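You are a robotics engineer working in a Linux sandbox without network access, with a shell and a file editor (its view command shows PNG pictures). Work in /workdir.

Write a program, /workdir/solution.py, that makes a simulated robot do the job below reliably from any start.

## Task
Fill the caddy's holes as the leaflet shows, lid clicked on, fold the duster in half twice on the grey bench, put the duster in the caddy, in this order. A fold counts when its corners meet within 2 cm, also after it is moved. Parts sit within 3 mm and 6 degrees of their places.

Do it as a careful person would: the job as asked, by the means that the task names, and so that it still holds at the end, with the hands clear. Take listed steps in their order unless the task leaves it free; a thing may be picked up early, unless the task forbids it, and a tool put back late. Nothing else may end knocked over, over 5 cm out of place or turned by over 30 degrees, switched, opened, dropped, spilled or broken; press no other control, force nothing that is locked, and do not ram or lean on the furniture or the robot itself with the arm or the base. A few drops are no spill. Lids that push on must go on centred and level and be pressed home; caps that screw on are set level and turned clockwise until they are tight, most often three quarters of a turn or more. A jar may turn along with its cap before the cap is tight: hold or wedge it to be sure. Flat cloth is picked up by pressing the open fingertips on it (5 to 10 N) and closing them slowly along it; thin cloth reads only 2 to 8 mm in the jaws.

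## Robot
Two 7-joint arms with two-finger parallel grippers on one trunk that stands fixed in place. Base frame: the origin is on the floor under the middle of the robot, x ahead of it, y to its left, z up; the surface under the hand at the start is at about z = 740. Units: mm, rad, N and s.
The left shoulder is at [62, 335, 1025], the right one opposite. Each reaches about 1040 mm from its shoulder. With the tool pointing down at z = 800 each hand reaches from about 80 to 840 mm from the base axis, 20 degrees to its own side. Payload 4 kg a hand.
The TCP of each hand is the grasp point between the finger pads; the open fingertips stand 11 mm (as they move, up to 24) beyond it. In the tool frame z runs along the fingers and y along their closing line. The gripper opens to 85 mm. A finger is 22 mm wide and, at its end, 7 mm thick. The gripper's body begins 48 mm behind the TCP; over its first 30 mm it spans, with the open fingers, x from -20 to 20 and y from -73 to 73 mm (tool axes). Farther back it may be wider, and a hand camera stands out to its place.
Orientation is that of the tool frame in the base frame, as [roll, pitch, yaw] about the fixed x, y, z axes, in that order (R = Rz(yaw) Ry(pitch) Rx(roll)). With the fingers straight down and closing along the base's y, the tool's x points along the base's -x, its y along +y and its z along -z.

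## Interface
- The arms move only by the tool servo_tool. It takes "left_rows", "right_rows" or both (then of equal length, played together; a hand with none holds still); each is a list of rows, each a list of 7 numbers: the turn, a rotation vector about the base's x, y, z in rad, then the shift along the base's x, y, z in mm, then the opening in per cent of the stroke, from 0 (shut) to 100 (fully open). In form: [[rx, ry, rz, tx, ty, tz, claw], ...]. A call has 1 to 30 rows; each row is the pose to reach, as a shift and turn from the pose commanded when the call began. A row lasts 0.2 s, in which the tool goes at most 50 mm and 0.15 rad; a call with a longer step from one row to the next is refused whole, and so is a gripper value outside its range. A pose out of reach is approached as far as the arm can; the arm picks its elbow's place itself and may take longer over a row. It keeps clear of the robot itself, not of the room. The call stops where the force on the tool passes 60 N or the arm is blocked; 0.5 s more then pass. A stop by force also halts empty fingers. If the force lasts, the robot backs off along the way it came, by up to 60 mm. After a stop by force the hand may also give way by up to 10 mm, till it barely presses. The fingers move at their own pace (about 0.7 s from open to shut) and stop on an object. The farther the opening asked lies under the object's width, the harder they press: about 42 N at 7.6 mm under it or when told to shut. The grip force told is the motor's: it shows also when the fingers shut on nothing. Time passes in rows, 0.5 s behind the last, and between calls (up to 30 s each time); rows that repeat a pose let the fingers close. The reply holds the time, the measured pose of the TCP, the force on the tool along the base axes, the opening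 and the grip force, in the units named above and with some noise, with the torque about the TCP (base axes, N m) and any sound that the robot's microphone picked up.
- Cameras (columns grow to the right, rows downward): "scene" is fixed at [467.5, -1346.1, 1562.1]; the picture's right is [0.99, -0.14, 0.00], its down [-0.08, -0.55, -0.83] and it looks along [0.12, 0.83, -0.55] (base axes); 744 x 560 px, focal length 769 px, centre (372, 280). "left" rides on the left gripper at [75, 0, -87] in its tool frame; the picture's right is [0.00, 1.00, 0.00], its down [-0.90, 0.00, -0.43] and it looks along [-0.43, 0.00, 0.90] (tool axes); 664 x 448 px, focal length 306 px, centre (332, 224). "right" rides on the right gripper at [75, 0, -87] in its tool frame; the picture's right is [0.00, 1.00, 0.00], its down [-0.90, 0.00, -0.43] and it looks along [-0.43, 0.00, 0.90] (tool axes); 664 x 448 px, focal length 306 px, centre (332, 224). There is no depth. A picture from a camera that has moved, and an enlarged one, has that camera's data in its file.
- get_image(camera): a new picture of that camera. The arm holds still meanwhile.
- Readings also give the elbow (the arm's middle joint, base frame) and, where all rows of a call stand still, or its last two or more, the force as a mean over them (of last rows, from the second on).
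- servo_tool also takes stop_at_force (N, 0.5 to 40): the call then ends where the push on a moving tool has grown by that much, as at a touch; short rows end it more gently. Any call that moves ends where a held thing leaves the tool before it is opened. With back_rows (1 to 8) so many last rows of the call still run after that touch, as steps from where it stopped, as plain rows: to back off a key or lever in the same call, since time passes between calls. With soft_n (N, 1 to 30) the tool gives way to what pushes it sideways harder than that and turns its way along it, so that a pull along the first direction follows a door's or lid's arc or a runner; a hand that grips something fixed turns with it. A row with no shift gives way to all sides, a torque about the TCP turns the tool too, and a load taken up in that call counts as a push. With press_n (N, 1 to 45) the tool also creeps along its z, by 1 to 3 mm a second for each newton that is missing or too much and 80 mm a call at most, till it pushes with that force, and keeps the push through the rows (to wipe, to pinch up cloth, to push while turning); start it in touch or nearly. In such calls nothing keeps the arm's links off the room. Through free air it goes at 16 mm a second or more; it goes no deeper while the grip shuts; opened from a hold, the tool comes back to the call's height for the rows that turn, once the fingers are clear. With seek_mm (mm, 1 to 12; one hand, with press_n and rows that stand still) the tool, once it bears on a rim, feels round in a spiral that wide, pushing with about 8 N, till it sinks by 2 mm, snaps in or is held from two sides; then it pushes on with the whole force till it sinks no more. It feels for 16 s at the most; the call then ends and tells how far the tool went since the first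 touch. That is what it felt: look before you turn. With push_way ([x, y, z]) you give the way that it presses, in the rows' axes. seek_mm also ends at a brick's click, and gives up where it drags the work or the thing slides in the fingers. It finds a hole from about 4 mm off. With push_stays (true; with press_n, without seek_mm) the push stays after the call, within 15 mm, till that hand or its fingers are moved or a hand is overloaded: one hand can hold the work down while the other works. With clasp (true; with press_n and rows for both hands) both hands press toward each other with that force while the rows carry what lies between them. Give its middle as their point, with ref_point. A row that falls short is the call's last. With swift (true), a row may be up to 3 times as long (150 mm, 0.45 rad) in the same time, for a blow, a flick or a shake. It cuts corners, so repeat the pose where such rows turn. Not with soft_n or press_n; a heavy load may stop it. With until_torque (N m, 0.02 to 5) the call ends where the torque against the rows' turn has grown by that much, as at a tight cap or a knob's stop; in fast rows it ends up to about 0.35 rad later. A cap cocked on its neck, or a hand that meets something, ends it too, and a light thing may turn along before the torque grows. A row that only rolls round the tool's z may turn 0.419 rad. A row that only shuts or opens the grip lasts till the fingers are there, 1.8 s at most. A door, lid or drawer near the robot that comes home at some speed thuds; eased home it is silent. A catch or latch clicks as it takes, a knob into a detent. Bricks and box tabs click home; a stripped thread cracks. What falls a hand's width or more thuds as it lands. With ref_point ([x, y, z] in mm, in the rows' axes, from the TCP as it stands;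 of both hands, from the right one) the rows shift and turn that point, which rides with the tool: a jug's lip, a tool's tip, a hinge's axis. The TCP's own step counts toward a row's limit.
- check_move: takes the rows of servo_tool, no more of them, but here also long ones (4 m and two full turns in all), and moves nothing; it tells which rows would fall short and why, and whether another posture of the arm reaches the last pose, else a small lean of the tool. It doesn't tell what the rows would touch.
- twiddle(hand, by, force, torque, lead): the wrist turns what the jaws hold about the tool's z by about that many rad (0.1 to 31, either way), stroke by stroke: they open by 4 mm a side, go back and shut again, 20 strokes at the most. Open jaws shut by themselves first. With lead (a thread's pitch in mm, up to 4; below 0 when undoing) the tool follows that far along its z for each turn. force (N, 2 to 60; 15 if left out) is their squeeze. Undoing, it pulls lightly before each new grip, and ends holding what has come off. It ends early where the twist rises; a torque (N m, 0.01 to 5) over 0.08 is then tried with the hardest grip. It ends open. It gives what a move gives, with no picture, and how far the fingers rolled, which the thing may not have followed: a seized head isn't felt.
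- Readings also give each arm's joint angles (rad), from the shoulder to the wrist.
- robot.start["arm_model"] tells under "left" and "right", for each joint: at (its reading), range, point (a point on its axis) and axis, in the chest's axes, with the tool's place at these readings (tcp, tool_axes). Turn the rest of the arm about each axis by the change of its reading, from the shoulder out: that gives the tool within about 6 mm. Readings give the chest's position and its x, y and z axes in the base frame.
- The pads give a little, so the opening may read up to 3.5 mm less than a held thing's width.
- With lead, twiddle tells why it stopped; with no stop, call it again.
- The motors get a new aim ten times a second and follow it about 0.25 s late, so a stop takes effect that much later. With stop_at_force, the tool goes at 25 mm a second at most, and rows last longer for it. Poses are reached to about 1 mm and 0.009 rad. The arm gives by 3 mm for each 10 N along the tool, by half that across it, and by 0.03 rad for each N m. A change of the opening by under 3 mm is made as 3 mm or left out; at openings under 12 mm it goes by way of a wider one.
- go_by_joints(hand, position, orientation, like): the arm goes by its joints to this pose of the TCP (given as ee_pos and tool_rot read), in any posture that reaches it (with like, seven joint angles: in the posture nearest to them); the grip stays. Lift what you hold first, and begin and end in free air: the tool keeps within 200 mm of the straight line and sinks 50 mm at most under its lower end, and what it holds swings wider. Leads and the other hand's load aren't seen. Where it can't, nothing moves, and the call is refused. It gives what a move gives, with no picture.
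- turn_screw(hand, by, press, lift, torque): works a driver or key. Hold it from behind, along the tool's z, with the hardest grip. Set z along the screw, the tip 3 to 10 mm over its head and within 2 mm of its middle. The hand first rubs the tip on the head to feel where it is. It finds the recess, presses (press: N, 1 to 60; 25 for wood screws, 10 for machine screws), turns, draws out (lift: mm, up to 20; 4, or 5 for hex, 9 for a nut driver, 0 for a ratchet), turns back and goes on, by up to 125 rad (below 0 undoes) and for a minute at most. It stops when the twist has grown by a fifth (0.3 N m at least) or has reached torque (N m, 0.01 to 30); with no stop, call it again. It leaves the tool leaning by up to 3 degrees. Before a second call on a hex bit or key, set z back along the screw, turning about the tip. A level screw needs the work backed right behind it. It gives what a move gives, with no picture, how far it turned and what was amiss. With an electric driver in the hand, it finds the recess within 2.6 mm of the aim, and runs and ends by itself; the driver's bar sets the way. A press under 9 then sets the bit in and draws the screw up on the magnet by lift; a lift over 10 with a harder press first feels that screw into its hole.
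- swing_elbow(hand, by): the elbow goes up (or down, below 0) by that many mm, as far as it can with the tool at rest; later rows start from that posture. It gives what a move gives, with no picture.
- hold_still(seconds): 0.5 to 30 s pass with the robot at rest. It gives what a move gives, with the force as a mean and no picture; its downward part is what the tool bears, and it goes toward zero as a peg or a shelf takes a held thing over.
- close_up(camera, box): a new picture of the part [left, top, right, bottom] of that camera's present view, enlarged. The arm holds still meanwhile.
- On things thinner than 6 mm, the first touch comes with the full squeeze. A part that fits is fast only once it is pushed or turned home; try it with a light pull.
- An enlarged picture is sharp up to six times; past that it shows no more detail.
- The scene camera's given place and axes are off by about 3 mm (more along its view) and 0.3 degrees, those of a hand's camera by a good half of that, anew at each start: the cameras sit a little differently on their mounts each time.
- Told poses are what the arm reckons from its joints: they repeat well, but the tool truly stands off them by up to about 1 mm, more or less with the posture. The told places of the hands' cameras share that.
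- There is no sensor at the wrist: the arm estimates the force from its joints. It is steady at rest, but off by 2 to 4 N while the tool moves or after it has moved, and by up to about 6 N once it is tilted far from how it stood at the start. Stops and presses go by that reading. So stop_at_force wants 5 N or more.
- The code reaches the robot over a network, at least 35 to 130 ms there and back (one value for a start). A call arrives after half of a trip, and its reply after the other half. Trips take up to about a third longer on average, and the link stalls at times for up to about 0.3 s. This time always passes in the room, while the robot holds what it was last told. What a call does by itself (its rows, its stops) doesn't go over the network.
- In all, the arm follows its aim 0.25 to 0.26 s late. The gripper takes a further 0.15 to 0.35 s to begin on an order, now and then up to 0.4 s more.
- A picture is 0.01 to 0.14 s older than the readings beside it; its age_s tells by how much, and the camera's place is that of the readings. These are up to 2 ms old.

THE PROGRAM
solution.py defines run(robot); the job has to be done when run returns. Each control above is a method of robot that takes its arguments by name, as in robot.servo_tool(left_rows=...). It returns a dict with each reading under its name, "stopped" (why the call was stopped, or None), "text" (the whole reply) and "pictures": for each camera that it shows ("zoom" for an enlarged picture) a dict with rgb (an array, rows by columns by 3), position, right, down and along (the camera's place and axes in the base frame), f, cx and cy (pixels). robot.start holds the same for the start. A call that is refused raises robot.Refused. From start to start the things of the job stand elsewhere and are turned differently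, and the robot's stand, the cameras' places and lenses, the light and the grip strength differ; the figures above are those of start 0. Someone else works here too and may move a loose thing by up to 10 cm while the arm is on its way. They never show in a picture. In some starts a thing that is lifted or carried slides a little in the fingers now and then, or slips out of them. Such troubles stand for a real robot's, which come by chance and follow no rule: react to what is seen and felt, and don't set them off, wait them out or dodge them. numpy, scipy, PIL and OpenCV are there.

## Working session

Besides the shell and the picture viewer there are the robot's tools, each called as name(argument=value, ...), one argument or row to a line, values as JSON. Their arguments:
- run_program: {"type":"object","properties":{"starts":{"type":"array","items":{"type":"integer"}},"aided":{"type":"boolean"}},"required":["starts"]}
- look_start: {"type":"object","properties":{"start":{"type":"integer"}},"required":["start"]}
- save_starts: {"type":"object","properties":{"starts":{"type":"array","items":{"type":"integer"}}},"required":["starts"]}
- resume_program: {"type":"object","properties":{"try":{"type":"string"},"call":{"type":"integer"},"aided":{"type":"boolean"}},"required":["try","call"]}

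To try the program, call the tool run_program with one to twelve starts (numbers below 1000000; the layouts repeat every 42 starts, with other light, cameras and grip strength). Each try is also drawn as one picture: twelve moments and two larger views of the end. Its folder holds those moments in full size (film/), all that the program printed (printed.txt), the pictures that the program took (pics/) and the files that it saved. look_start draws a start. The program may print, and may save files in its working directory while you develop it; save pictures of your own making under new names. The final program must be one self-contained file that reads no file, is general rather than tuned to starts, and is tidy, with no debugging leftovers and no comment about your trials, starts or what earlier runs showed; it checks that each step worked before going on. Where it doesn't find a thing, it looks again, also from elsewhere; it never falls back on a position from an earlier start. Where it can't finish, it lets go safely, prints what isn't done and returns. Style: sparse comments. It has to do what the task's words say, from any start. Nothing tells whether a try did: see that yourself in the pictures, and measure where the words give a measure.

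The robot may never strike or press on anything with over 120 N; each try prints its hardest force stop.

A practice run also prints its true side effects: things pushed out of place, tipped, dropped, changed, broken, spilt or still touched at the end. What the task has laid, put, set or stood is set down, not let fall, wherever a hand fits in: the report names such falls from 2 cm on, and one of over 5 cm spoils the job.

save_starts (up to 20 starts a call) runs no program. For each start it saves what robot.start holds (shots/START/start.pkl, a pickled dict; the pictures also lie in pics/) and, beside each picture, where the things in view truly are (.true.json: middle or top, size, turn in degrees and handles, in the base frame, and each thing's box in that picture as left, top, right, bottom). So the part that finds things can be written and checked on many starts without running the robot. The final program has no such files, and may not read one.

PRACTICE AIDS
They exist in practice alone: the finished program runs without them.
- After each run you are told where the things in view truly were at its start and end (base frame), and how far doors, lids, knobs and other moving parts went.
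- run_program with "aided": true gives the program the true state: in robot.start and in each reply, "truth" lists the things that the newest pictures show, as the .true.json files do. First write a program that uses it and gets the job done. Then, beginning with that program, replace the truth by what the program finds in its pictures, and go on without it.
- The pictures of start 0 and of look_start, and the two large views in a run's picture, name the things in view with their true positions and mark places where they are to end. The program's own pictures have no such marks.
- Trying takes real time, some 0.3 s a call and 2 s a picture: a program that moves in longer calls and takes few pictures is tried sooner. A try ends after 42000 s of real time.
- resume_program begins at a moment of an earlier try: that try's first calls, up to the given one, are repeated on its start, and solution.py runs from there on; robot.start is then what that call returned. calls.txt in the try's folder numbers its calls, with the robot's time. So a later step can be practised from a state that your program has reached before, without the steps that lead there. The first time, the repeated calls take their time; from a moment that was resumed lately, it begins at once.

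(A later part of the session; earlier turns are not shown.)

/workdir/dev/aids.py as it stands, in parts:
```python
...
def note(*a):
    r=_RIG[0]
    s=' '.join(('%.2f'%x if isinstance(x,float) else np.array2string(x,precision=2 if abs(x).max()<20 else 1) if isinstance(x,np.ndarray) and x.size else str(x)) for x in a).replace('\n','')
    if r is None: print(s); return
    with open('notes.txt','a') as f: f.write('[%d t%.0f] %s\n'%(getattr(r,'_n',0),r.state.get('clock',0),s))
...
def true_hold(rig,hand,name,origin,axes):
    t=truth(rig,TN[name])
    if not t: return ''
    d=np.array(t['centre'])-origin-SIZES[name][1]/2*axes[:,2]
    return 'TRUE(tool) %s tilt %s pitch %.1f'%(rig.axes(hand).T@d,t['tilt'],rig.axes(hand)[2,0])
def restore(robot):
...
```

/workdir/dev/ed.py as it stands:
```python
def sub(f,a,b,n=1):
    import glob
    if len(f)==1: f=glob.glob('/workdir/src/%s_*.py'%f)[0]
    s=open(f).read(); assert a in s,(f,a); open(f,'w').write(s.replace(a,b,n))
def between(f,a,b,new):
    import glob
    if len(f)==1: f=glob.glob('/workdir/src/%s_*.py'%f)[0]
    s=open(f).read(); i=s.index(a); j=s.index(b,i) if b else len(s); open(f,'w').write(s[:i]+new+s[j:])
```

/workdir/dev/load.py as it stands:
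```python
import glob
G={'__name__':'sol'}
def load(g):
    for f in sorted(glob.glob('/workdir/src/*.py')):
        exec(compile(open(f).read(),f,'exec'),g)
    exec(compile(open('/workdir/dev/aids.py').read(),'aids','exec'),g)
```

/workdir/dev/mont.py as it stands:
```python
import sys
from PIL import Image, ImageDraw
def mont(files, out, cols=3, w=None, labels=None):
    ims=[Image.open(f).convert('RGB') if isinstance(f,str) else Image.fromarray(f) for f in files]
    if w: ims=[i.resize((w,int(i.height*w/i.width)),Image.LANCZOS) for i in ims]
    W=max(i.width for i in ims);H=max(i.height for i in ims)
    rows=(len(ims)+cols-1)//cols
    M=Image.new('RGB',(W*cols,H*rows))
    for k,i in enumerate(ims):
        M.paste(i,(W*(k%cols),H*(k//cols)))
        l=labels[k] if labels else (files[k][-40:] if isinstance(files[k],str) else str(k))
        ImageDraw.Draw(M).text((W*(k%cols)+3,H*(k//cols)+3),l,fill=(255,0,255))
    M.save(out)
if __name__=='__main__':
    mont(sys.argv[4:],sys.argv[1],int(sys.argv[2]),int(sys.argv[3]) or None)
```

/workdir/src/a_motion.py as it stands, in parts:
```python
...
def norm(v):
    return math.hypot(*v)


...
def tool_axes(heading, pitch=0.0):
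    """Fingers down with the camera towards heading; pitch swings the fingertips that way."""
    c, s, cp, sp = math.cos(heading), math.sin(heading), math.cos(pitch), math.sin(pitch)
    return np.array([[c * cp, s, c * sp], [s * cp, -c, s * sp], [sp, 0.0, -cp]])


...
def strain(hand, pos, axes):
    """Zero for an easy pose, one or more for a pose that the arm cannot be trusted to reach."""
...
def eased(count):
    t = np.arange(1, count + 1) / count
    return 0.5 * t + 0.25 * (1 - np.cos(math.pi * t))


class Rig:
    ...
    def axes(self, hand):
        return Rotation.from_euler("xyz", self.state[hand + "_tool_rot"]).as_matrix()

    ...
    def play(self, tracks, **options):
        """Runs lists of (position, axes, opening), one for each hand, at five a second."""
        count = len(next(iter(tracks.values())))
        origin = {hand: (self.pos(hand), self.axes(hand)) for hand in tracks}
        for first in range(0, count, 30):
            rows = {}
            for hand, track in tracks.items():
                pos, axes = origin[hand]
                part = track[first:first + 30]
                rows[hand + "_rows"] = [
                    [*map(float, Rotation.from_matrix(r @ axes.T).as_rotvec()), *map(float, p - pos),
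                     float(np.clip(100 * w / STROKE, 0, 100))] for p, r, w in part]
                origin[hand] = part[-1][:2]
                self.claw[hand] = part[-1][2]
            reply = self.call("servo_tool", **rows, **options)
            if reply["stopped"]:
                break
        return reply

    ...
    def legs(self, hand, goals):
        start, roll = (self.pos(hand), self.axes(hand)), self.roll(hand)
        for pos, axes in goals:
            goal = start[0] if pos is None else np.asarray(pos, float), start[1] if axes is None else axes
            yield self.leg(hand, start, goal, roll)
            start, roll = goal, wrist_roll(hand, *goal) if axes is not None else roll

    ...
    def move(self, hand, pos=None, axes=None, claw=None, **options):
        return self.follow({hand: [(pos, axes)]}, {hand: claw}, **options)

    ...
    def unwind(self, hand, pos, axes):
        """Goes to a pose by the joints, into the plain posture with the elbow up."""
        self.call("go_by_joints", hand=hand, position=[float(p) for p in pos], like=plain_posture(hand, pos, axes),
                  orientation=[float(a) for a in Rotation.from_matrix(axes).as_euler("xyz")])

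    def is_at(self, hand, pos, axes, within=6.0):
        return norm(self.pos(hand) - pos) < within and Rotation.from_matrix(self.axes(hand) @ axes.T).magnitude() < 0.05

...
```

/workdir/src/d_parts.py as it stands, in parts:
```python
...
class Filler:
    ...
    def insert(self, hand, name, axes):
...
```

run_program(
  starts=[1,3,15,9,22,5,21,29],
  aided=true,
)

```text
start 1: the program ran to its end; ended at 270 s after 158 calls; force stops 0; side effects: none; picture: runs/013_start1/film.png
truly, at the start (base frame, mm): wooden caddy middle [483.0, -292.0, 757.0], turned -150.0 degrees; blue polish can middle [358.0, 429.0, 761.0], turned 18.0 degrees; white lime stick middle [307.0, -53.0, 768.0], turned 26.0 degrees; red rouge bar middle [380.0, 207.0, 771.0], turned 18.0 degrees; dabbing brush middle [380.0, 87.0, 781.0], turned -98.0 degrees; can lid middle [354.0, 290.0, 745.0], turned 33.0 degrees; duster middle [529.0, 172.0, 762.0], its own corners [[542.0, 270.0, 741.0], [531.0, 191.0, 740.0], [505.0, 30.0, 741.0], [575.0, 129.0, 741.0]], 21% lying open; grey bench top [575.0, -130.0, 740.0], turned -90.0 degrees; caddy top [504.0, -328.0, 746.0], turned -150.0 degrees; leaflet middle [790.0, -214.0, 873.0], turned -90.0 degrees
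truly, at the end (base frame, mm): wooden caddy middle [483.0, -292.0, 757.0], turned -150.0 degrees; blue polish can middle [490.0, -158.0, 767.0], turned 63.0 degrees; white lime stick middle [433.0, -192.0, 774.0], turned 11.0 degrees; red rouge bar middle [388.0, -217.0, 777.0], turned 120.0 degrees; dabbing brush middle [347.0, -241.0, 787.0], turned -134.0 degrees; can lid middle [490.0, -158.0, 786.0], turned 2.0 degrees; duster middle [529.0, 172.0, 762.0], its own corners [[542.0, 270.0, 741.0], [531.0, 191.0, 740.0], [505.0, 30.0, 741.0], [575.0, 129.0, 741.0]], 21% lying open; grey bench top [575.0, -130.0, 740.0], turned -90.0 degrees; caddy top [504.0, -329.0, 746.0], turned -150.0 degrees
the can is not in the jaws; trying again
the load left the fingers; trying again

start 3: the program ran to its end; ended at 189 s after 127 calls; force stops 0; side effects: none; picture: runs/013_start3/film.png
truly, at the start (base frame, mm): wooden caddy middle [450.0, -322.0, 757.0], turned -63.0 degrees; blue polish can middle [492.0, 36.0, 761.0], turned -165.0 degrees; white lime stick middle [416.0, 9.0, 768.0], turned -13.0 degrees; red rouge bar middle [379.0, 295.0, 771.0], turned -24.0 degrees; dabbing brush middle [316.0, 66.0, 781.0], turned -57.0 degrees; can lid middle [271.0, 341.0, 745.0], turned -16.0 degrees; duster middle [559.0, 255.0, 759.0], its own corners [[562.0, 352.0, 741.0], [559.0, 275.0, 740.0], [546.0, 114.0, 741.0], [571.0, 152.0, 770.0]], 18% lying open; grey bench top [575.0, -80.0, 740.0], turned -90.0 degrees; caddy top [488.0, -303.0, 746.0], turned -63.0 degrees; leaflet middle [801.0, 1.0, 873.0], turned -90.0 degrees
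truly, at the end (base frame, mm): wooden caddy middle [450.0, -322.0, 757.0], turned -63.0 degrees; blue polish can middle [317.0, -307.0, 767.0], turned 132.0 degrees; white lime stick middle [346.0, -366.0, 774.0], turned -121.0 degrees; red rouge bar middle [324.0, 33.0, 752.0], turned -77.0 degrees; dabbing brush middle [390.0, -452.0, 788.0], turned -169.0 degrees; can lid middle [317.0, -307.0, 786.0], turned 26.0 degrees; duster middle [559.0, 255.0, 759.0], its own corners [[562.0, 352.0, 741.0], [559.0, 275.0, 740.0], [546.0, 114.0, 741.0], [571.0, 152.0, 770.0]], 18% lying open; grey bench top [575.0, -80.0, 740.0], turned -90.0 degrees; caddy top [488.0, -303.0, 746.0], turned -63.0 degrees
the load left the fingers; trying again
no hand can take the bar to its place; trying again
no hand can take the bar to its place; trying again
no hand can take the bar to its place; trying again
no hand can take the bar to its place; trying again
no hand can take the bar to its place; trying again
no hand can take the bar to its place; trying again
no hand can take the bar to its place; trying again
no hand can take the bar to its place; trying again
no hand can take the bar to its place; trying again
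FAILED the bar could not be put in its place

start 15: the program ran to its end; ended at 174 s after 101 calls; force stops 0; side effects: none; picture: runs/013_start15/film.png
truly, at the start (base frame, mm): wooden caddy middle [711.0, -285.0, 757.0], turned 107.0 degrees; blue polish can middle [606.0, 177.0, 761.0], turned -13.0 degrees; white lime stick middle [623.0, 297.0, 768.0], turned 151.0 degrees; red rouge bar middle [525.0, 38.0, 771.0], turned 115.0 degrees; dabbing brush middle [618.0, 101.0, 781.0], turned -45.0 degrees; can lid middle [792.0, -13.0, 745.0], turned 76.0 degrees; duster middle [773.0, 145.0, 757.0], its own corners [[785.0, 247.0, 741.0], [784.0, 153.0, 741.0], [763.0, 9.0, 741.0], [742.0, 53.0, 749.0]], 20% lying open; grey bench top [825.0, -130.0, 740.0], turned -90.0 degrees; caddy top [671.0, -297.0, 746.0], turned 107.0 degrees
truly, at the end (base frame, mm): wooden caddy middle [711.0, -285.0, 757.0], turned 107.0 degrees; blue polish can middle [840.0, -322.0, 767.0], turned -87.0 degrees; white lime stick middle [822.0, -259.0, 774.0], turned 75.0 degrees; red rouge bar middle [807.0, -210.0, 777.0], turned 107.0 degrees; dabbing brush middle [793.0, -165.0, 788.0], turned -118.0 degrees; can lid middle [840.0, -322.0, 786.0], turned -29.0 degrees; duster middle [773.0, 145.0, 757.0], its own corners [[785.0, 247.0, 741.0], [784.0, 153.0, 741.0], [763.0, 9.0, 741.0], [743.0, 53.0, 749.0]], 20% lying open; grey bench top [825.0, -130.0, 740.0], turned -90.0 degrees

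start 9: the program ran to its end; ended at 169 s after 100 calls; force stops 0; side effects: none; picture: runs/013_start9/film.png
truly, at the start (base frame, mm): wooden caddy middle [483.0, -251.0, 757.0], turned -87.0 degrees; blue polish can middle [348.0, 57.0, 761.0], turned -163.0 degrees; white lime stick middle [497.0, -37.0, 768.0], turned 73.0 degrees; red rouge bar middle [359.0, 214.0, 771.0], turned 29.0 degrees; dabbing brush middle [322.0, 408.0, 781.0], turned 83.0 degrees; can lid middle [352.0, 298.0, 745.0], turned -135.0 degrees; duster middle [532.0, 301.0, 761.0], its own corners [[612.0, 407.0, 741.0], [559.0, 329.0, 741.0], [394.0, 231.0, 741.0], [544.0, 284.0, 760.0]], 23% lying open; grey bench top [575.0, -30.0, 740.0], turned -90.0 degrees; caddy top [525.0, -249.0, 746.0], turned -87.0 degrees; leaflet middle [817.0, -118.0, 873.0], turned -91.0 degrees
truly, at the end (base frame, mm): wooden caddy middle [483.0, -252.0, 757.0], turned -87.0 degrees; blue polish can middle [365.0, -185.0, 767.0], turned -159.0 degrees; white lime stick middle [371.0, -251.0, 774.0], turned 137.0 degrees; red rouge bar middle [373.0, -302.0, 777.0], turned 93.0 degrees; dabbing brush middle [376.0, -348.0, 788.0], turned 72.0 degrees; can lid middle [365.0, -185.0, 786.0], turned 171.0 degrees; duster middle [532.0, 301.0, 761.0], its own corners [[612.0, 407.0, 741.0], [559.0, 329.0, 741.0], [394.0, 231.0, 741.0], [544.0, 284.0, 760.0]], 23% lying open; caddy top [525.0, -249.0, 746.0], turned -87.0 degrees

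start 22: the program ran to its end; ended at 179 s after 104 calls; force stops 0; side effects: none; picture: runs/013_start22/film.png
truly, at the start (base frame, mm): wooden caddy middle [648.0, -244.0, 757.0], turned 169.0 degrees; blue polish can middle [436.0, -24.0, 761.0], turned -41.0 degrees; white lime stick middle [500.0, 312.0, 768.0], turned 35.0 degrees; red rouge bar middle [617.0, 547.0, 771.0], turned 176.0 degrees; dabbing brush middle [553.0, 90.0, 781.0], turned -27.0 degrees; can lid middle [531.0, 485.0, 745.0], turned 34.0 degrees; duster middle [647.0, 411.0, 761.0], its own corners [[676.0, 514.0, 747.0], [655.0, 421.0, 741.0], [595.0, 276.0, 741.0], [669.0, 373.0, 765.0]], 19% lying open; grey bench top [725.0, 70.0, 740.0], turned -90.0 degrees; caddy top [640.0, -285.0, 746.0], turned 169.0 degrees; leaflet middle [866.0, 181.0, 873.0], turned -98.0 degrees
truly, at the end (base frame, mm): wooden caddy middle [648.0, -244.0, 757.0], turned 169.0 degrees; blue polish can middle [743.0, -147.0, 767.0], turned -51.0 degrees; white lime stick middle [679.0, -134.0, 774.0], turned -37.0 degrees; red rouge bar middle [628.0, -124.0, 777.0], turned 169.0 degrees; dabbing brush middle [582.0, -116.0, 787.0], turned -84.0 degrees; can lid middle [743.0, -147.0, 786.0], turned 8.0 degrees; duster middle [647.0, 411.0, 761.0], its own corners [[676.0, 514.0, 747.0], [655.0, 421.0, 741.0], [595.0, 276.0, 741.0], [669.0, 373.0, 765.0]], 19% lying open; grey bench top [725.0, 70.0, 740.0], turned -90.0 degrees; caddy top [640.0, -285.0, 746.0], turned 169.0 degrees

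start 5: the program ran to its end; ended at 942 s after 588 calls; force stops 0; side effects: none; picture: runs/013_start5/film.png
truly, at the start (base frame, mm): wooden caddy middle [559.0, -523.0, 757.0], turned 161.0 degrees; blue polish can middle [435.0, -126.0, 761.0], turned 12.0 degrees; white lime stick middle [447.0, -248.0, 768.0], turned 166.0 degrees; red rouge bar middle [406.0, 65.0, 771.0], turned 19.0 degrees; dabbing brush middle [371.0, -206.0, 781.0], turned -175.0 degrees; can lid middle [479.0, -22.0, 745.0], turned -36.0 degrees; duster middle [637.0, 156.0, 760.0], its own corners [[661.0, 252.0, 741.0], [633.0, 172.0, 741.0], [598.0, 20.0, 741.0], [677.0, 135.0, 741.0]], 21% lying open; grey bench top [675.0, -180.0, 740.0], turned -90.0 degrees; caddy top [546.0, -562.0, 746.0], turned 161.0 degrees
truly, at the end (base frame, mm): wooden caddy middle [560.0, -524.0, 757.0], turned 161.0 degrees; blue polish can middle [632.0, -434.0, 783.0], turned -124.0 degrees; white lime stick middle [440.0, -82.0, 768.0], turned -91.0 degrees; red rouge bar middle [557.0, -404.0, 777.0], turned -19.0 degrees; dabbing brush middle [512.0, -388.0, 788.0], turned 56.0 degrees; can lid middle [641.0, -513.0, 751.0], turned -108.0 degrees; duster middle [637.0, 156.0, 760.0], its own corners [[661.0, 252.0, 741.0], [633.0, 172.0, 741.0], [598.0, 20.0, 741.0], [677.0, 135.0, 741.0]], 21% lying open; grey bench top [675.0, -180.0, 740.0], turned -90.0 degrees; caddy top [546.0, -564.0, 746.0], turned 161.0 degrees
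the load left the fingers; trying again
the can did not go into its hole; trying again
the can did not go into its hole; trying again
the can did not go into its hole; trying again
the load left the fingers; trying again
the can did not go into its hole; trying again
prep the load left the fingers
the lid did not click on; trying again
the open can is not where it was; trying again
the lid did not click on; trying again
the lid did not click on; trying again
the lid did not click on; trying again
the open can is not where it was; trying again
the open can is not where it was; trying again
the open can is not where it was; trying again
the open can is not where it was; trying again
the load left the fingers; trying again
FAILED the lid could not be put in its place
the caddy is not where it was; trying again
FAILED the right hand did not reach its place
nolay bar
no hand can take the brush to its place; trying again
no hand can take the brush to its place; trying again

start 21: the program crashed; ended at 996 s after 594 calls; force stops 0; side effects: pressed on veranda wall2 with the arm or base; picture: runs/013_start21/film.png
truly, at the start (base frame, mm): wooden caddy middle [560.0, -427.0, 757.0], turned -147.0 degrees; blue polish can middle [440.0, 119.0, 761.0], turned -165.0 degrees; white lime stick middle [455.0, -145.0, 768.0], turned 70.0 degrees; red rouge bar middle [416.0, -15.0, 771.0], turned 55.0 degrees; dabbing brush middle [384.0, -122.0, 781.0], turned -94.0 degrees; can lid middle [436.0, 245.0, 745.0], turned -158.0 degrees; duster middle [651.0, 141.0, 760.0], its own corners [[682.0, 242.0, 741.0], [663.0, 145.0, 741.0], [612.0, 3.0, 741.0], [648.0, 116.0, 756.0]], 19% lying open; grey bench top [675.0, -180.0, 740.0], turned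 -90.0 degrees; caddy top [583.0, -462.0, 746.0], turned -147.0 degrees
truly, at the end (base frame, mm): wooden caddy middle [561.0, -426.0, 757.0], turned -147.0 degrees; blue polish can middle [561.0, -291.0, 767.0], turned 175.0 degrees; white lime stick middle [506.0, -327.0, 774.0], turned 176.0 degrees; red rouge bar middle [463.0, -355.0, 777.0], turned 124.0 degrees; dabbing brush middle [444.0, -41.0, 751.0], turned 153.0 degrees; can lid middle [566.0, -288.0, 792.0], turned -77.0 degrees; duster middle [651.0, 141.0, 760.0], its own corners [[682.0, 242.0, 741.0], [663.0, 145.0, 741.0], [612.0, 3.0, 741.0], [648.0, 116.0, 756.0]], 19% lying open; caddy top [584.0, -461.0, 746.0], turned -147.0 degrees
the lid did not click on; trying again
the lid did not click on; trying again
the lid did not click on; trying again
the lid did not click on; trying again
the open can is not where it was; trying again
the open can is not where it was; trying again
the lid did not click on; trying again
the open can is not where it was; trying again
the open can is not where it was; trying again
the open can is not where it was; trying again
FAILED the lid could not be put in its place
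the stick is not where it was; trying again
the load left the fingers; trying again
the load left the fingers; trying again
prep the load left the fingers
the left hand did not reach its place; trying again
the left hand did not reach its place; trying again
the left hand did not reach its place; trying again
the left hand did not reach its place; trying again
the left hand did not reach its place; trying again
the left hand did not reach its place; trying again
the left hand did not reach its place; trying again
the left hand did not reach its place; trying again
the left hand did not reach its place; trying again
the left hand did not reach its place; trying again
FAILED the brush could not be put in its place
Traceback (most recent call last):
  File "solution.py", line 24, in run
    for h in HANDS: place.park(h)
                    ~~~~~~~~~~^^^
  File "/workdir/src/c_world.py", line 201, in park
    self.travel(hand, *PARK[hand], claw=STROKE)
    ~~~~~~~~~~~^^^^^^^^^^^^^^^^^^^^^^^^^^^^^^^^
  File "/workdir/src/c_world.py", line 192, in travel
    raise Failed(f"the {hand} hand did not reach its place")
<run_path>.Failed: the left hand did not reach its place

start 29: the program ran to its end; ended at 835 s after 471 calls; force stops 0; side effects: none; picture: runs/013_start29/film.png
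truly, at the start (base frame, mm): wooden caddy middle [512.0, -475.0, 757.0], turned 29.0 degrees; blue polish can middle [410.0, 270.0, 761.0], turned 39.0 degrees; white lime stick middle [367.0, -131.0, 768.0], turned 9.0 degrees; red rouge bar middle [380.0, 129.0, 771.0], turned 127.0 degrees; dabbing brush middle [371.0, -18.0, 781.0], turned 119.0 degrees; can lid middle [441.0, -221.0, 745.0], turned -161.0 degrees; duster middle [606.0, 173.0, 757.0], its own corners [[640.0, 261.0, 741.0], [615.0, 169.0, 741.0], [561.0, 26.0, 741.0], [699.0, 137.0, 741.0]], 23% lying open; grey bench top [625.0, -180.0, 740.0], turned -90.0 degrees; caddy top [492.0, -439.0, 746.0], turned 29.0 degrees; leaflet middle [817.0, -178.0, 873.0], turned -89.0 degrees
truly, at the end (base frame, mm): wooden caddy middle [547.0, -602.0, 757.0], turned 19.0 degrees; blue polish can middle [515.0, -732.0, 767.0], turned -47.0 degrees; white lime stick middle [369.0, -132.0, 768.0], turned 19.0 degrees; red rouge bar middle [454.0, -101.0, 771.0], turned 125.0 degrees; dabbing brush middle [669.0, -680.0, 788.0], turned 49.0 degrees; can lid middle [515.0, -732.0, 786.0], turned -157.0 degrees; duster middle [606.0, 173.0, 757.0], its own corners [[640.0, 261.0, 741.0], [615.0, 169.0, 741.0], [561.0, 26.0, 741.0], [699.0, 137.0, 741.0]], 23% lying open; grey bench top [625.0, -180.0, 740.0], turned -90.0 degrees; caddy top [534.0, -562.0, 746.0], turned 19.0 degrees
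prep the fingers met something at the can
prep the right hand did not reach its place
the right hand did not reach its place; trying again
the right hand did not reach its place; trying again
the right hand did not reach its place; trying again
the right hand did not reach its place; trying again
the right hand did not reach its place; trying again
the right hand did not reach its place; trying again
the right hand did not reach its place; trying again
the right hand did not reach its place; trying again
the right hand did not reach its place; trying again
the right hand did not reach its place; trying again
FAILED the stick could not be put in its place
nolay bar
the right hand did not reach its place; trying again
the right hand did not reach its place; trying again
the right hand did not reach its place; trying again
the right hand did not reach its place; trying again
the right hand did not reach its place; trying again
the right hand did not reach its place; trying again
FAILED the right hand did not reach its place
prep the brush is not where it was
```

```bash
cd /workdir
cp solution.py tmp/stub_stress.py
for s in 21 29; do echo == $s; n=$(grep -n "out of reach" runs/013_start$s/trace.txt | sed -n 1p | cut -d: -f1); sed -n "$((n-3)),$((n+3))p" runs/013_start$s/trace.txt | sed 's/ C\[\[.*\]\]//; s/F\[[^]]*\]//; s/servo_tool//' | cut -c1-260; done; grep -n "\] caddy" runs/013_start29/notes.txt | cut -c1-70 | awk 'NR%3==1'
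```

```text
== 21
69 t133.5 (122s)  {'right_rows': 19} r [460.5 -24.  927.2] hd90 lean[ -0. 101.] w53.3  J[-0.6  1.6 -1.   1.9 -1.   0.8  2.9]  
70 t133.5 (122s) close_up {'camera': 'right', 'box': [152, 158, 510, 400]}  
71 t136.8 (125s)  {'left_rows': 15} l [445.  190.3 935.4] hd-0 lean[ -0. -70.] w73.3  J[-0.8  0.9 -0.7  2.  -0.8  1.   0.9]  the left upper arm leant on something, up to 20 N | stops so far: 1 | stopped in row 13 (left hand): the arm was blocked; the commanded
72 t138.5 (126s) swing_elbow {'hand': 'left', 'by': 300} l [444.7 190.6 935. ] hd-0 lean[ -0. -70.] w73.3  J[-0.6  0.8 -0.3  2.  -1.   1.2  1.1]  left hand out of reach, approached as far as the arm can: row 1 | the left upper arm leant on something, up to 4 N
73 t139.9 (128s)  {'left_rows': 4} l [460.4 100.9 929.6] hd0 lean[  0. -90.] w73.3  J[-0.5  1.1 -0.5  2.  -1.2  1.2  1.3]  stops so far: 1
74 t142.2 (130s)  {'left_rows': 8} l [460.5  10.3 929.9] hd-0 lean[ -0. -90.] w73.3  J[-0.4  1.1 -0.6  2.  -1.4  1.1  1.4]  stops so far: 1
75 t144.6 (132s)  {'left_rows': 6} l [460.7  11.2 930.2] hd-0 lean[ -0. -90.] w53.3  J[-0.4  1.1 -0.6  2.  -1.4  1.1  1.4]  stops so far: 1
== 29
10 t12.5 (19s) get_image {'camera': 'right'}  
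11 t20.7 (34s)  {'right_rows': 9} r [ 385.2 -510.9  950.3] hd-0 lean[-0.  0.] w85.1  J[-0.3  0.3  0.3  1.9 -0.1  1.   0.6]  
12 t27.1 (37s)  {'left_rows': 22} l [412.1 275.3 839.6] hd-77 lean[ 14. -55.] w74.2  J[-0.9  0.8 -0.4  2.2 -1.   0.8  2.8]  the left upper arm leant on something, up to 94 N | hardest press of base, trunk or arm so far: 93 N | stops so far: 1 | stopped in row 
13 t28.2 (38s) swing_elbow {'hand': 'left', 'by': 300} l [412.2 275.5 839.7] hd-77 lean[ 14. -55.] w74.2  J[-0.8  0.8 -0.3  2.2 -1.   0.9  2.9]  left hand out of reach, approached as far as the arm can: row 1 | hardest press of base, trunk or arm so far: 93 N 
14 t28.9 (38s)  {'left_rows': 1} l [408.3 279.8 831.2] hd-75 lean[ 15. -56.] w74.2  J[-0.8  0.9 -0.3  2.2 -1.   0.9  2.9]  hardest press of base, trunk or arm so far: 93 N | stops so far: 1
15 t28.9 (39s) close_up {'camera': 'left', 'box': [186, 227, 476, 422]}  
16 t30.0 (40s)  {'left_rows': 1} l [405.5 282.  814.4] hd-75 lean[ 15. -56.] w74.2  J[-0.8  0.9 -0.3  2.2 -1.   0.9  3. ]  hardest press of base, trunk or arm so far: 93 N | stops so far: 1
2:[10 t12] caddy [ 512.  -475.7    0.5] 0.68
162:[147 t277] caddy [ 513.  -475.2    0.5] 0.67
227:[203 t369] caddy [ 513.  -475.1    0.5] 0.67
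293:[260 t461] caddy [ 512.8 -475.1    0.5] 0.67
359:[317 t556] caddy [ 513.2 -475.2    0.5] 0.67
420:[369 t659] caddy [ 513.  -475.2    0.5] 0.66
507:[449 t790] caddy [ 548.  -602.3    0.3] 0.66
```

```bash
cd /workdir && for s in 21 29 5; do echo == $s; n=$(grep -m1 "did not reach" runs/013_start$s/notes.txt | sed 's/\[//; s/ .*//'); [ -z "$n" ] && n=$(grep -m1 "out of reach" runs/013_start$s/trace.txt | cut -d' ' -f1); sed -n "$((n-4)),$((n))p" runs/013_start$s/trace.txt | sed 's/ C\[\[.*\]\]//; s/F\[[^]]*\]//; s/servo_tool//; s/hardest press[^|]*|//; s/stops so far[^|]*//; s/hand out of reach, approached as far as the arm can/OOR/' | cut -c1-250; done; cat runs/01[23]*/trace.txt | grep -o "leant on[^|]*\|joint [0-9] at its end\|row [0-9]*: [a-z' ]*" | sed 's/row [0-9]*//' | sort | uniq -c | sort -rn | head -20
```

```text
== 21
511 t892.3 (703s) get_image {'camera': 'left'}  
512 t895.8 (706s)  {'right_rows': 5} r [ 384.2 -510.2  950.2] hd0 lean[0. 0.] w85.3  J[ 0.   0.3  0.7  1.9  2.9 -1.  -2.4]  
513 t901.6 (709s)  {'left_rows': 28} l [433.4 -28.8 840. ] hd-95 lean[15. 27.] w42.4  J[ 0.5  1.4 -1.5  1.3 -1.6 -2.   3.1]  left OOR: row 24 (row 24: joint 6, 7 at its end (1 is at the shoulder); short by 8.0 mm and 0.105 rad) | 
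514 t902.5 (709s) swing_elbow {'hand': 'left', 'by': 300} l [433.4 -29.  840.4] hd-95 lean[15. 27.] w42.4  J[ 0.5  1.4 -1.5  1.3 -1.6 -2.   3.1]  left OOR: row 1 | 
515 t903.4 (709s)  {'left_rows': 4} l [433.3 -28.9 840.4] hd-95 lean[15. 27.] w42.4  J[ 0.5  1.4 -1.5  1.3 -1.6 -2.   3.1]  left OOR: row 1 (row 1: joint 6, 7 at its end (1 is at the shoulder); short by 6.0 mm and 0.07 rad) | 
== 29
134 t257.0 (221s)  {'right_rows': 6} r [ 366.7 -132.2  790.2] hd30 lean[-0. -0.] w25.9  J[-0.2  1.1 -1.3  2.1 -1.9 -1.2  1.9]   
135 t258.0 (222s)  {'right_rows': 2} r [ 366.8 -131.8  812.8] hd30 lean[-0. -0.] w25.9  J[-0.2  1.1 -1.4  2.1 -2.  -1.2  1.9]   
136 t262.1 (225s)  {'right_rows': 18} r [ 528.9 -529.2  861. ] hd29 lean[-0. -0.] w25.9  J[-1.   1.6 -2.   1.5 -1.6 -2.   3.1]  right OOR: row 16 (row 16: joint 7 at its end (1 is at the shoulder); short by 24.0 mm and 0.0 rad) |  
137 t263.1 (226s) swing_elbow {'hand': 'right', 'by': 300} r [ 528.6 -529.3  861.3] hd29 lean[-0. -0.] w25.9  J[-1.   1.6 -2.   1.5 -1.6 -2.   3.1]  right OOR: row 1 |  
138 t263.8 (227s)  {'right_rows': 3} r [ 529.1 -530.8  861. ] hd28 lean[-0. -0.] w25.9  J[-0.9  1.6 -2.   1.5 -1.5 -2.   3.1]  right OOR: row 1 (row 1: joint 6, 7 at its end (1 is at the shoulder); short by 15.0 mm and 0.0 rad) |  
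== 5
44 t89.6 (92s)  {'left_rows': 5} l [398.9 -88.2 777.8] hd-82 lean[  8. -58.] w51.6  J[ 1.1  1.3  1.   2.2 -2.3  1.8  2.6]  
45 t91.8 (93s)  {'left_rows': 5} l [398.7 -87.8 777.1] hd-82 lean[  9. -58.] w62.4  J[ 1.2  1.3  1.   2.2 -2.3  1.8  2.6]  
46 t93.0 (94s)  {'left_rows': 3} l [398.3 -87.6 831.5] hd-81 lean[  9. -58.] w62.4  J[ 1.2  1.2  1.1  2.2 -2.2  1.8  2.5]  
47 t98.5 (97s)  {'left_rows': 22} l [385.1 510.1 950.4] hd-0 lean[-0. -0.] w85.2  J[ 0.4  1.   1.9  1.9 -0.9  1.6  1.6]  
48 t101.5 (99s) swing_elbow {'hand': 'left', 'by': 300} l [385.3 510.  950. ] hd-0 lean[-0. -0.] w85.2  J[ 0.1  0.3  0.8  1.9 -0.3  1.   0.8]  left OOR: row 1
     65 : joint 
      1 leant on something, up to 94 N 
      1 leant on something, up to 90 N 
      1 leant on something, up to 9 N 
      1 leant on something, up to 51 N 
      1 leant on something, up to 50 N 
      1 leant on something, up to 4 N 
      1 leant on something, up to 39 N 
      1 leant on something, up to 27 N 
      1 leant on something, up to 25 N 
      1 leant on something, up to 20 N 
      1 leant on something, up to 19 N 
```

```bash
cd /workdir && sed -n 12,13p runs/013_start29/calls.txt | cut -c1-300; python3 - <<'E'
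import pickle,numpy as np
np.set_printoptions(precision=3,suppress=True,linewidth=200)
from scipy.spatial.transform import Rotation as R
for s in (0,7):
  st=pickle.load(open(f'/workdir/shots/{s}/start.pkl','rb'))
  for h in ('left','right'):
    m=st['arm_model'][h]; P=np.array(m['point']+[m['tcp']]); A=np.array(m['axis']); T=np.array(m['tool_axes']).T
    for i in range(7):
        r=R.from_rotvec(-m['at'][i]*A[i]).as_matrix(); P[i+1:]=P[i]+(P[i+1:]-P[i])@r.T; A[i+1:]=A[i+1:]@r.T; T=r@T
    if s==0: print(h,P.round(1).tolist(),A.round(2).tolist(),T.round(2).tolist())
E
```

```text
12 27.1 s servo_tool
13 28.2 s swing_elbow
left [[60.0, 330.0, -128.4], [60.1, 335.3, 0.0], [60.1, 341.8, 210.3], [60.1, 335.4, 420.7], [60.1, 329.0, 629.2], [60.1, 328.8, 735.1], [60.1, 328.7, 902.5], [60.1, 328.7, 1044.6]] [[0.0, 0.0, -1.0], [0.0, 1.0, 0.0], [0.0, 0.0, 1.0], [0.0, 1.0, 0.0], [0.0, -0.0, 1.0], [0.0, 1.0, -0.0], [0.0, 0.0, 1.0]] [[-1.0, 0.0, 0.0], [-0.0, -1.0, 0.0], [0.0, 0.0, 1.0]]
right [[60.0, -330.0, -128.4], [60.0, -335.4, 0.0], [60.0, -341.8, 210.3], [60.0, -335.3, 420.7], [60.0, -329.0, 629.2], [60.0, -328.9, 735.1], [60.0, -328.7, 902.6], [60.1, -328.7, 1044.6]] [[0.0, 0.0, 1.0], [0.0, 1.0, 0.0], [-0.0, -0.0, -1.0], [0.0, 1.0, -0.0], [0.0, -0.0, -1.0], [0.0, 1.0, -0.0], [-0.0, -0.0, -1.0]] [[-1.0, -0.0, 0.0], [0.0, -1.0, 0.0], [0.0, 0.0, 1.0]]
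```

```bash
cd /workdir && cat > solution.py <<'E'
import os; os.environ['OPENBLAS_NUM_THREADS']='1'
import sys,pickle; sys.path.insert(0,'/workdir/dev')
import load; load.load(globals())
def run(robot):
    rig=Rig(robot); rng=np.random.default_rng(1); log=[]
    rig.move('left',np.array([385,560,1000.]),tool_axes(0))
    h='right'
    for i in range(110):
        while True:
            pos=rng.uniform([350,-600,900],[750,100,1200]); ax=tool_axes(rng.uniform(-2,2),rng.choice([0,0,.2,-.2,.4,.6,.9,1.2,-.5]))
            if strain(h,pos,ax)<1: break
        pose,l,a=next(rig.legs(h,[(pos,ax)])); n=math.ceil(max(l/37,a/.112,1))
        if n>30: continue
        tr=[(*pose(t),85) for t in eased(n)]
        if i%10==5: tr=[(rig.pos(h)+[0,0,2*(k%2)],rig.axes(h),85) for k in range(20)]
        q0=rig.state[h+'_joint angles']; p0=(rig.pos(h),rig.axes(h)); r=rig.play({h:tr})
        log.append((q0,p0,tr,rig.state[h+'_joint angles'],rig.is_at(h,*tr[-1][:2]),rig.state[h+'_elbow']))
        q=rig.state[h+'_joint angles']
        if q[5]<0 or abs(q[2])>1.5 or not log[-1][4]:
            try: rig.unwind(h,np.array([500,-330,1050.]),tool_axes(0)); note('unwound',q,rig.state[h+'_joint angles'])
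            except robot.Refused: pass
    pickle.dump(log,open('kin.pkl','wb'))
E
```

```text
(no output)
```

run_program(
  starts=[2],
  aided=true,
)

```text
start 2: the program ran to its end; ended at 428 s after 104 calls; force stops 0; side effects: none; picture: runs/014_start2/film.png
truly, at the start (base frame, mm): wooden caddy middle [628.0, -341.0, 757.0], turned -178.0 degrees; blue polish can middle [524.0, -48.0, 761.0], turned 97.0 degrees; white lime stick middle [684.0, 277.0, 768.0], turned -94.0 degrees; red rouge bar middle [575.0, 357.0, 771.0], turned -164.0 degrees; dabbing brush middle [646.0, -140.0, 781.0], turned -38.0 degrees; can lid middle [688.0, 94.0, 745.0], turned -174.0 degrees; duster middle [768.0, 284.0, 762.0], its own corners [[802.0, 367.0, 741.0], [785.0, 285.0, 741.0], [783.0, 143.0, 741.0], [695.0, 224.0, 777.0]], 23% lying open; grey bench top [825.0, -30.0, 740.0], turned -90.0 degrees; caddy top [629.0, -383.0, 746.0], turned -178.0 degrees
truly, at the end (base frame, mm): wooden caddy middle [628.0, -341.0, 757.0], turned -178.0 degrees; blue polish can middle [524.0, -48.0, 761.0], turned 97.0 degrees; white lime stick middle [684.0, 277.0, 768.0], turned -94.0 degrees; red rouge bar middle [575.0, 357.0, 771.0], turned -164.0 degrees; dabbing brush middle [646.0, -140.0, 781.0], turned -38.0 degrees; can lid middle [688.0, 94.0, 745.0], turned -174.0 degrees; duster middle [768.0, 284.0, 762.0], its own corners [[802.0, 367.0, 741.0], [785.0, 285.0, 741.0], [783.0, 143.0, 741.0], [695.0, 224.0, 777.0]], 23% lying open; grey bench top [825.0, -30.0, 740.0], turned -90.0 degrees; caddy top [629.0, -383.0, 746.0], turned -178.0 degrees
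```

```bash
cd /workdir && cut -c1-200 runs/014_start2/notes.txt | head -14; cat > tmp/kin.py <<'E'
import sys,pickle; sys.path.insert(0,'/workdir/dev')
from env import *
np.set_printoptions(precision=2)
log=pickle.load(open('/workdir/runs/014_start2/kin.pkl','rb'))
def chain(hand,q):
    s=SIDE[hand]; R=np.eye(3); p=SHOULDER[hand]; P=[];A=[]
    for i,(a,l) in enumerate(zip(q,(0,0,UPPER_ARM,0,FOREARM,0,WRIST_TO_TCP))):
        sg=1 if i%2 else (s if i else -s); c,n=math.cos(a),math.sin(a*sg)
        P.append(p); A.append(sg*R[:,1 if i%2 else 2])
        R=R@(np.array([[c,0,n],[0,1,0],[-n,0,c]]) if i%2 else np.array([[c,-n,0],[n,c,0],[0,0,1]]))
        p=p+l*R[:,2]
    return np.array(P),np.array(A),p,R*[-1,-1,1]
def sim(q,p0,tr,W=np.ones(7),grad=None,sub=2):
    q=np.array(q); prev=p0
    for p,r,_ in tr:
        for k in range(sub):
            P,A,t,R=chain('right',q)
            J=np.r_[np.cross(A,t-P).T/1000,A.T]; e=np.r_[(p-t)/1000,Rotation.from_matrix(r@R.T).as_rotvec()]/(sub-k)
            Jp=(J*W).T@np.linalg.inv((J*W)@J.T+1e-5*np.eye(6)); dq=Jp@e
            if grad is not None: dq+=(np.eye(7)-Jp@J)@grad(q)
            q=q+dq
    return q
if __name__=='__main__':
  for q0,p0,tr,q1,ok,el in log:
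    if len(tr)==20 and norm(tr[-1][0]-p0[0])<3: print('still',np.array(q0),np.array(q1)-q0)
  E=[]
  for q0,p0,tr,q1,ok,el in log:
    if ok: E.append(abs(sim(q0,p0,tr)-q1).max())
  print(len(log),len(E),np.percentile(E,[25,50,75,90,100]))
E
python3 tmp/kin.py
```

```text
[11 t46] unwound [0.855, 0.831, 0.208, 1.093, -2.779, -0.841, 2.131] [0.026, 0.316, 0.04, 1.464, -0.012, 1.36, 0.014]
[29 t122] unwound [1.646, 0.522, 1.374, 2.047, 0.721, -0.412, -1.136] [0.0, 0.318, 0.003, 1.459, 0.0, 1.361, 0.002]
[56 t234] unwound [-0.867, -0.742, -1.815, 2.229, 0.827, 0.663, -2.108] [-0.033, 0.321, -0.04, 1.457, 0.01, 1.363, -0.01]
[93 t378] unwound [0.159, 0.66, -0.075, 2.047, 0.386, -0.773, -0.122] [-0.031, 0.316, -0.04, 1.464, 0.012, 1.356, -0.005]
[97 t394] unwound [-0.295, 0.965, -1.134, 1.679, -0.38, -0.178, 1.26] [-0.016, 0.323, -0.016, 1.456, 0.005, 1.367, 0.002]
still [ 0.25  0.92  0.7   0.78  0.05  1.68 -1.72] [-0.    0.    0.   -0.01  0.    0.01 -0.  ]
still [ 0.53  0.59 -0.5   1.23  0.43  1.52  0.87] [ 0.    0.    0.   -0.01 -0.    0.    0.  ]
still [ 0.35  0.4   0.34  1.8   0.57  0.66 -1.31] [-0.   -0.01 -0.   -0.   -0.01  0.01  0.01]
still [ 0.19  0.73 -0.1   1.04 -0.05  1.53 -0.68] [ 0.   -0.    0.   -0.01 -0.    0.    0.  ]
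still [-0.04  0.94 -0.79  0.87  0.03  1.34  1.33] [ 0. -0.  0. -0.  0.  0. -0.]
still [ 0.74  0.21 -0.1   2.19  2.13  0.67 -2.46] [-0.   -0.01  0.   -0.   -0.   -0.01  0.01]
still [-0.81  0.72 -0.99  1.85 -0.79  0.94  2.04] [-0. -0. -0.  0.  0.  0. -0.]
still [-0.04  0.92 -0.55  0.85  0.43  1.46 -0.26] [ 0.   -0.    0.01 -0.   -0.01  0.    0.  ]
still [-0.1   0.3  -0.64  1.53  0.18  1.38 -0.78] [ 0.   -0.    0.01 -0.01 -0.    0.01  0.01]
still [-1.06  0.3  -0.07  1.89 -1.11  1.53  2.22] [ 0.    0.    0.   -0.01  0.    0.   -0.  ]
98 98 [0.01 0.02 0.05 0.16 3.14]
```

```bash
cd /workdir
f(){ sed 's/TRUE(tool)/T/; s/hardest press[^|]*|*//; s/stops so far[^|]*//' | grep -v '>> *$' | cut -c1-105; }; grep -E " can|TROUBLE" runs/013_start5/notes.txt | grep -v plan | sed -n 2,24p | f; echo; grep -E " lid|TROUBLE|rim|press 8" runs/013_start21/notes.txt | grep -v plan| sed -n 2,36p | f; grep -m3 "spot bar True" runs/013_start3/notes.txt
```

```text
[13 t27] sight can [ 434. -125.    0.] 0.75 [-0.93  3.01  0.  ]
[17 t34] grip can 52.00 22.80 [-0.12  0.33 -0.38]
[20 t42] slide can -0.25 0.64 T [ 0.3  0.6 -0.2] tilt 90 pitch -0.5
[23 t47] LAID can
[27 t53] spot can False [ 498.7 -425.3    0. ] 0.14
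[27 t53] spot can True [ 357.2 -212.2    5. ] 0.09
[31 t59] spot can False [662.2 124.8   0. ] 0.08
[31 t59] spot can True [414.5 217.    1.9] 0.37
[35 t72] sight can [416.4 216.3   1.9] 0.31 [ 1.87 -0.74 -0.  ]
[39 t79] grip can 52.00 22.30 [ 1.07 -0.   -0.41]
[43 t88] slide can 2.75 0.67 T [1.  0.2 3.2] tilt 178 pitch 0.9
[48 t102]   >> left hand out of reach, approached as far as the arm can: row 1
[50 t104] sight can [ 401.4 -101.3   -1.4] 0.60 [ 1.38 -1.25  0.  ]
[54 t111] grip can 52.00 23.30 [ 0.23 -0.35  0.69]
[56 t114] TROUBLE the load left the fingers
[63 t125] spot can False [ 427.1 -125.4    0. ] 0.64
[63 t125] spot can True [ 428.  -126.2    5.6] 0.19
[65 t130] sight can [ 425.9 -124.7    0. ] 0.45 [-1.2   0.73  0.  ]
[69 t137] grip can 52.00 23.60 [-0.13  0.7  -0.41]
[72 t141] slide can -0.50 0.40 T [ 0.  -0.4  0.5] tilt 179 pitch -0.0
[73 t141] block can [-0.14  1.88  0.05  0.7 ] 0.69 [0.69]
[76 t146] entry can [ 0.91  0.28 -5.8 ] [-0.7 -0.6 -1.5]
[77 t147] home can [ 0.91 -0.22  8.4 ] [-6.7  1.4 12.6]

[63 t120] sight lid [435.9 244.9   0. ] 0.67 [0.44 0.97 0.  ]
[67 t128] grip lid 53.30 39.50 [-0.78  1.23  0.01]
[70 t134] slide lid -1.00 0.65 T [-0.2  0.5  1.2] tilt 90 pitch 1.0
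[80 t158] slide lid -2.75 0.54 T [-0.2  0.1 -0.7] tilt 180 pitch -0.0
[86 t171] sight lid [459.4 120.    0. ] 0.62 [-0.65 -0.01  0.  ]
[90 t178] grip lid 52.80 39.90 [-0.35  0.01  1.29]
[93 t184] slide lid -2.50 0.56 T [ 0.3  0.9 -0.6] tilt 89 pitch 1.0
[102 t210] slide lid -3.50 0.64 T [ 0.8 -0.6 -5. ] tilt 1 pitch 0.0
[108 t224] sight lid [461.4 121.4   0. ] 0.72 [1.37 1.41 0.  ]
[112 t232] grip lid 53.30 39.10 [ 0.73 -0.01  0.59]
[115 t237] slide lid -0.25 0.62 T [0.1 0.5 0.6] tilt 0 pitch 0.0
[116 t237] rim [-0.39 -0.9 ] 0.79
[119 t241] entry lid [ 0.49  0.13 -0.5 ] [-2.6 -2.8 10.2]
[125 t251] press 8 [ 0.68 -0.22  4.86] [-1.8 -3.4  7.3] 
[132 t261] TROUBLE the lid did not click on
[134 t262] sight lid [ 557.7 -294.5   -2.6] 0.67 [-2.31 -1.54  0.  ]
[138 t268] sight lid [ 556.  -292.8   -2.6] 0.56 [-1.29  1.54  0.  ]
[142 t274] grip lid 53.30 34.40 [-0.04 -0.39  0.69]
[145 t276] slide lid -1.00 0.57 T [ 4.5 -0.3 -7.6] tilt 1 pitch -0.0
[146 t276] rim [ 0.73 -0.67] 0.80
[149 t281] entry lid [-0.05 -0.77 -6.1 ] [-0.3 -1.5  0.8]
[155 t291] press 8 [ 0.63 -0.21  5.06] [ 0.3 -0.8  8.1] 
[162 t301] TROUBLE the lid did not click on
[164 t302] sight lid [ 564.9 -290.3   -2.6] 0.48 [4.12 2.24 0.  ]
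[168 t307] sight lid [ 565.  -290.9   -2.6] 0.43 [-0.85 -0.39  0.  ]
[172 t314] grip lid 53.60 38.90 [-0.19 -0.07  1.39]
[175 t317] slide lid -6.50 0.63 T [ 1.9  0.1 -7.1] tilt 16 pitch -0.0
[176 t317] rim [-1.44 -0.06] 0.71
[179 t322] entry lid [ 1.07  0.7  -0.6 ] [-3.   0.5 14.4]
[185 t331] press 8 [ 1.25 -0.65  4.96] [-1.5 -1.5  7.6] 
[192 t341] TROUBLE the lid did not click on
[194 t342] sight lid [ 559.9 -291.9   -2.6] 0.67 [0.37 0.23 0.  ]
[198 t347] sight lid [ 560.8 -291.    -2.6] 0.54 [1.06 0.88 0.  ]
[202 t354] grip lid 53.60 39.20 [-0.39  0.19 -0.21]
[205 t356] slide lid -5.25 0.59 T [ 0.6 -0.9 -6.1] tilt 4 pitch -0.0
[79 t127] spot bar True [311.5  32.3   3.4] 0.65
[83 t131] spot bar True [311.4  32.3   3.4] 0.66
[87 t136] spot bar True [335.4  37.7   0.2] 0.59
```

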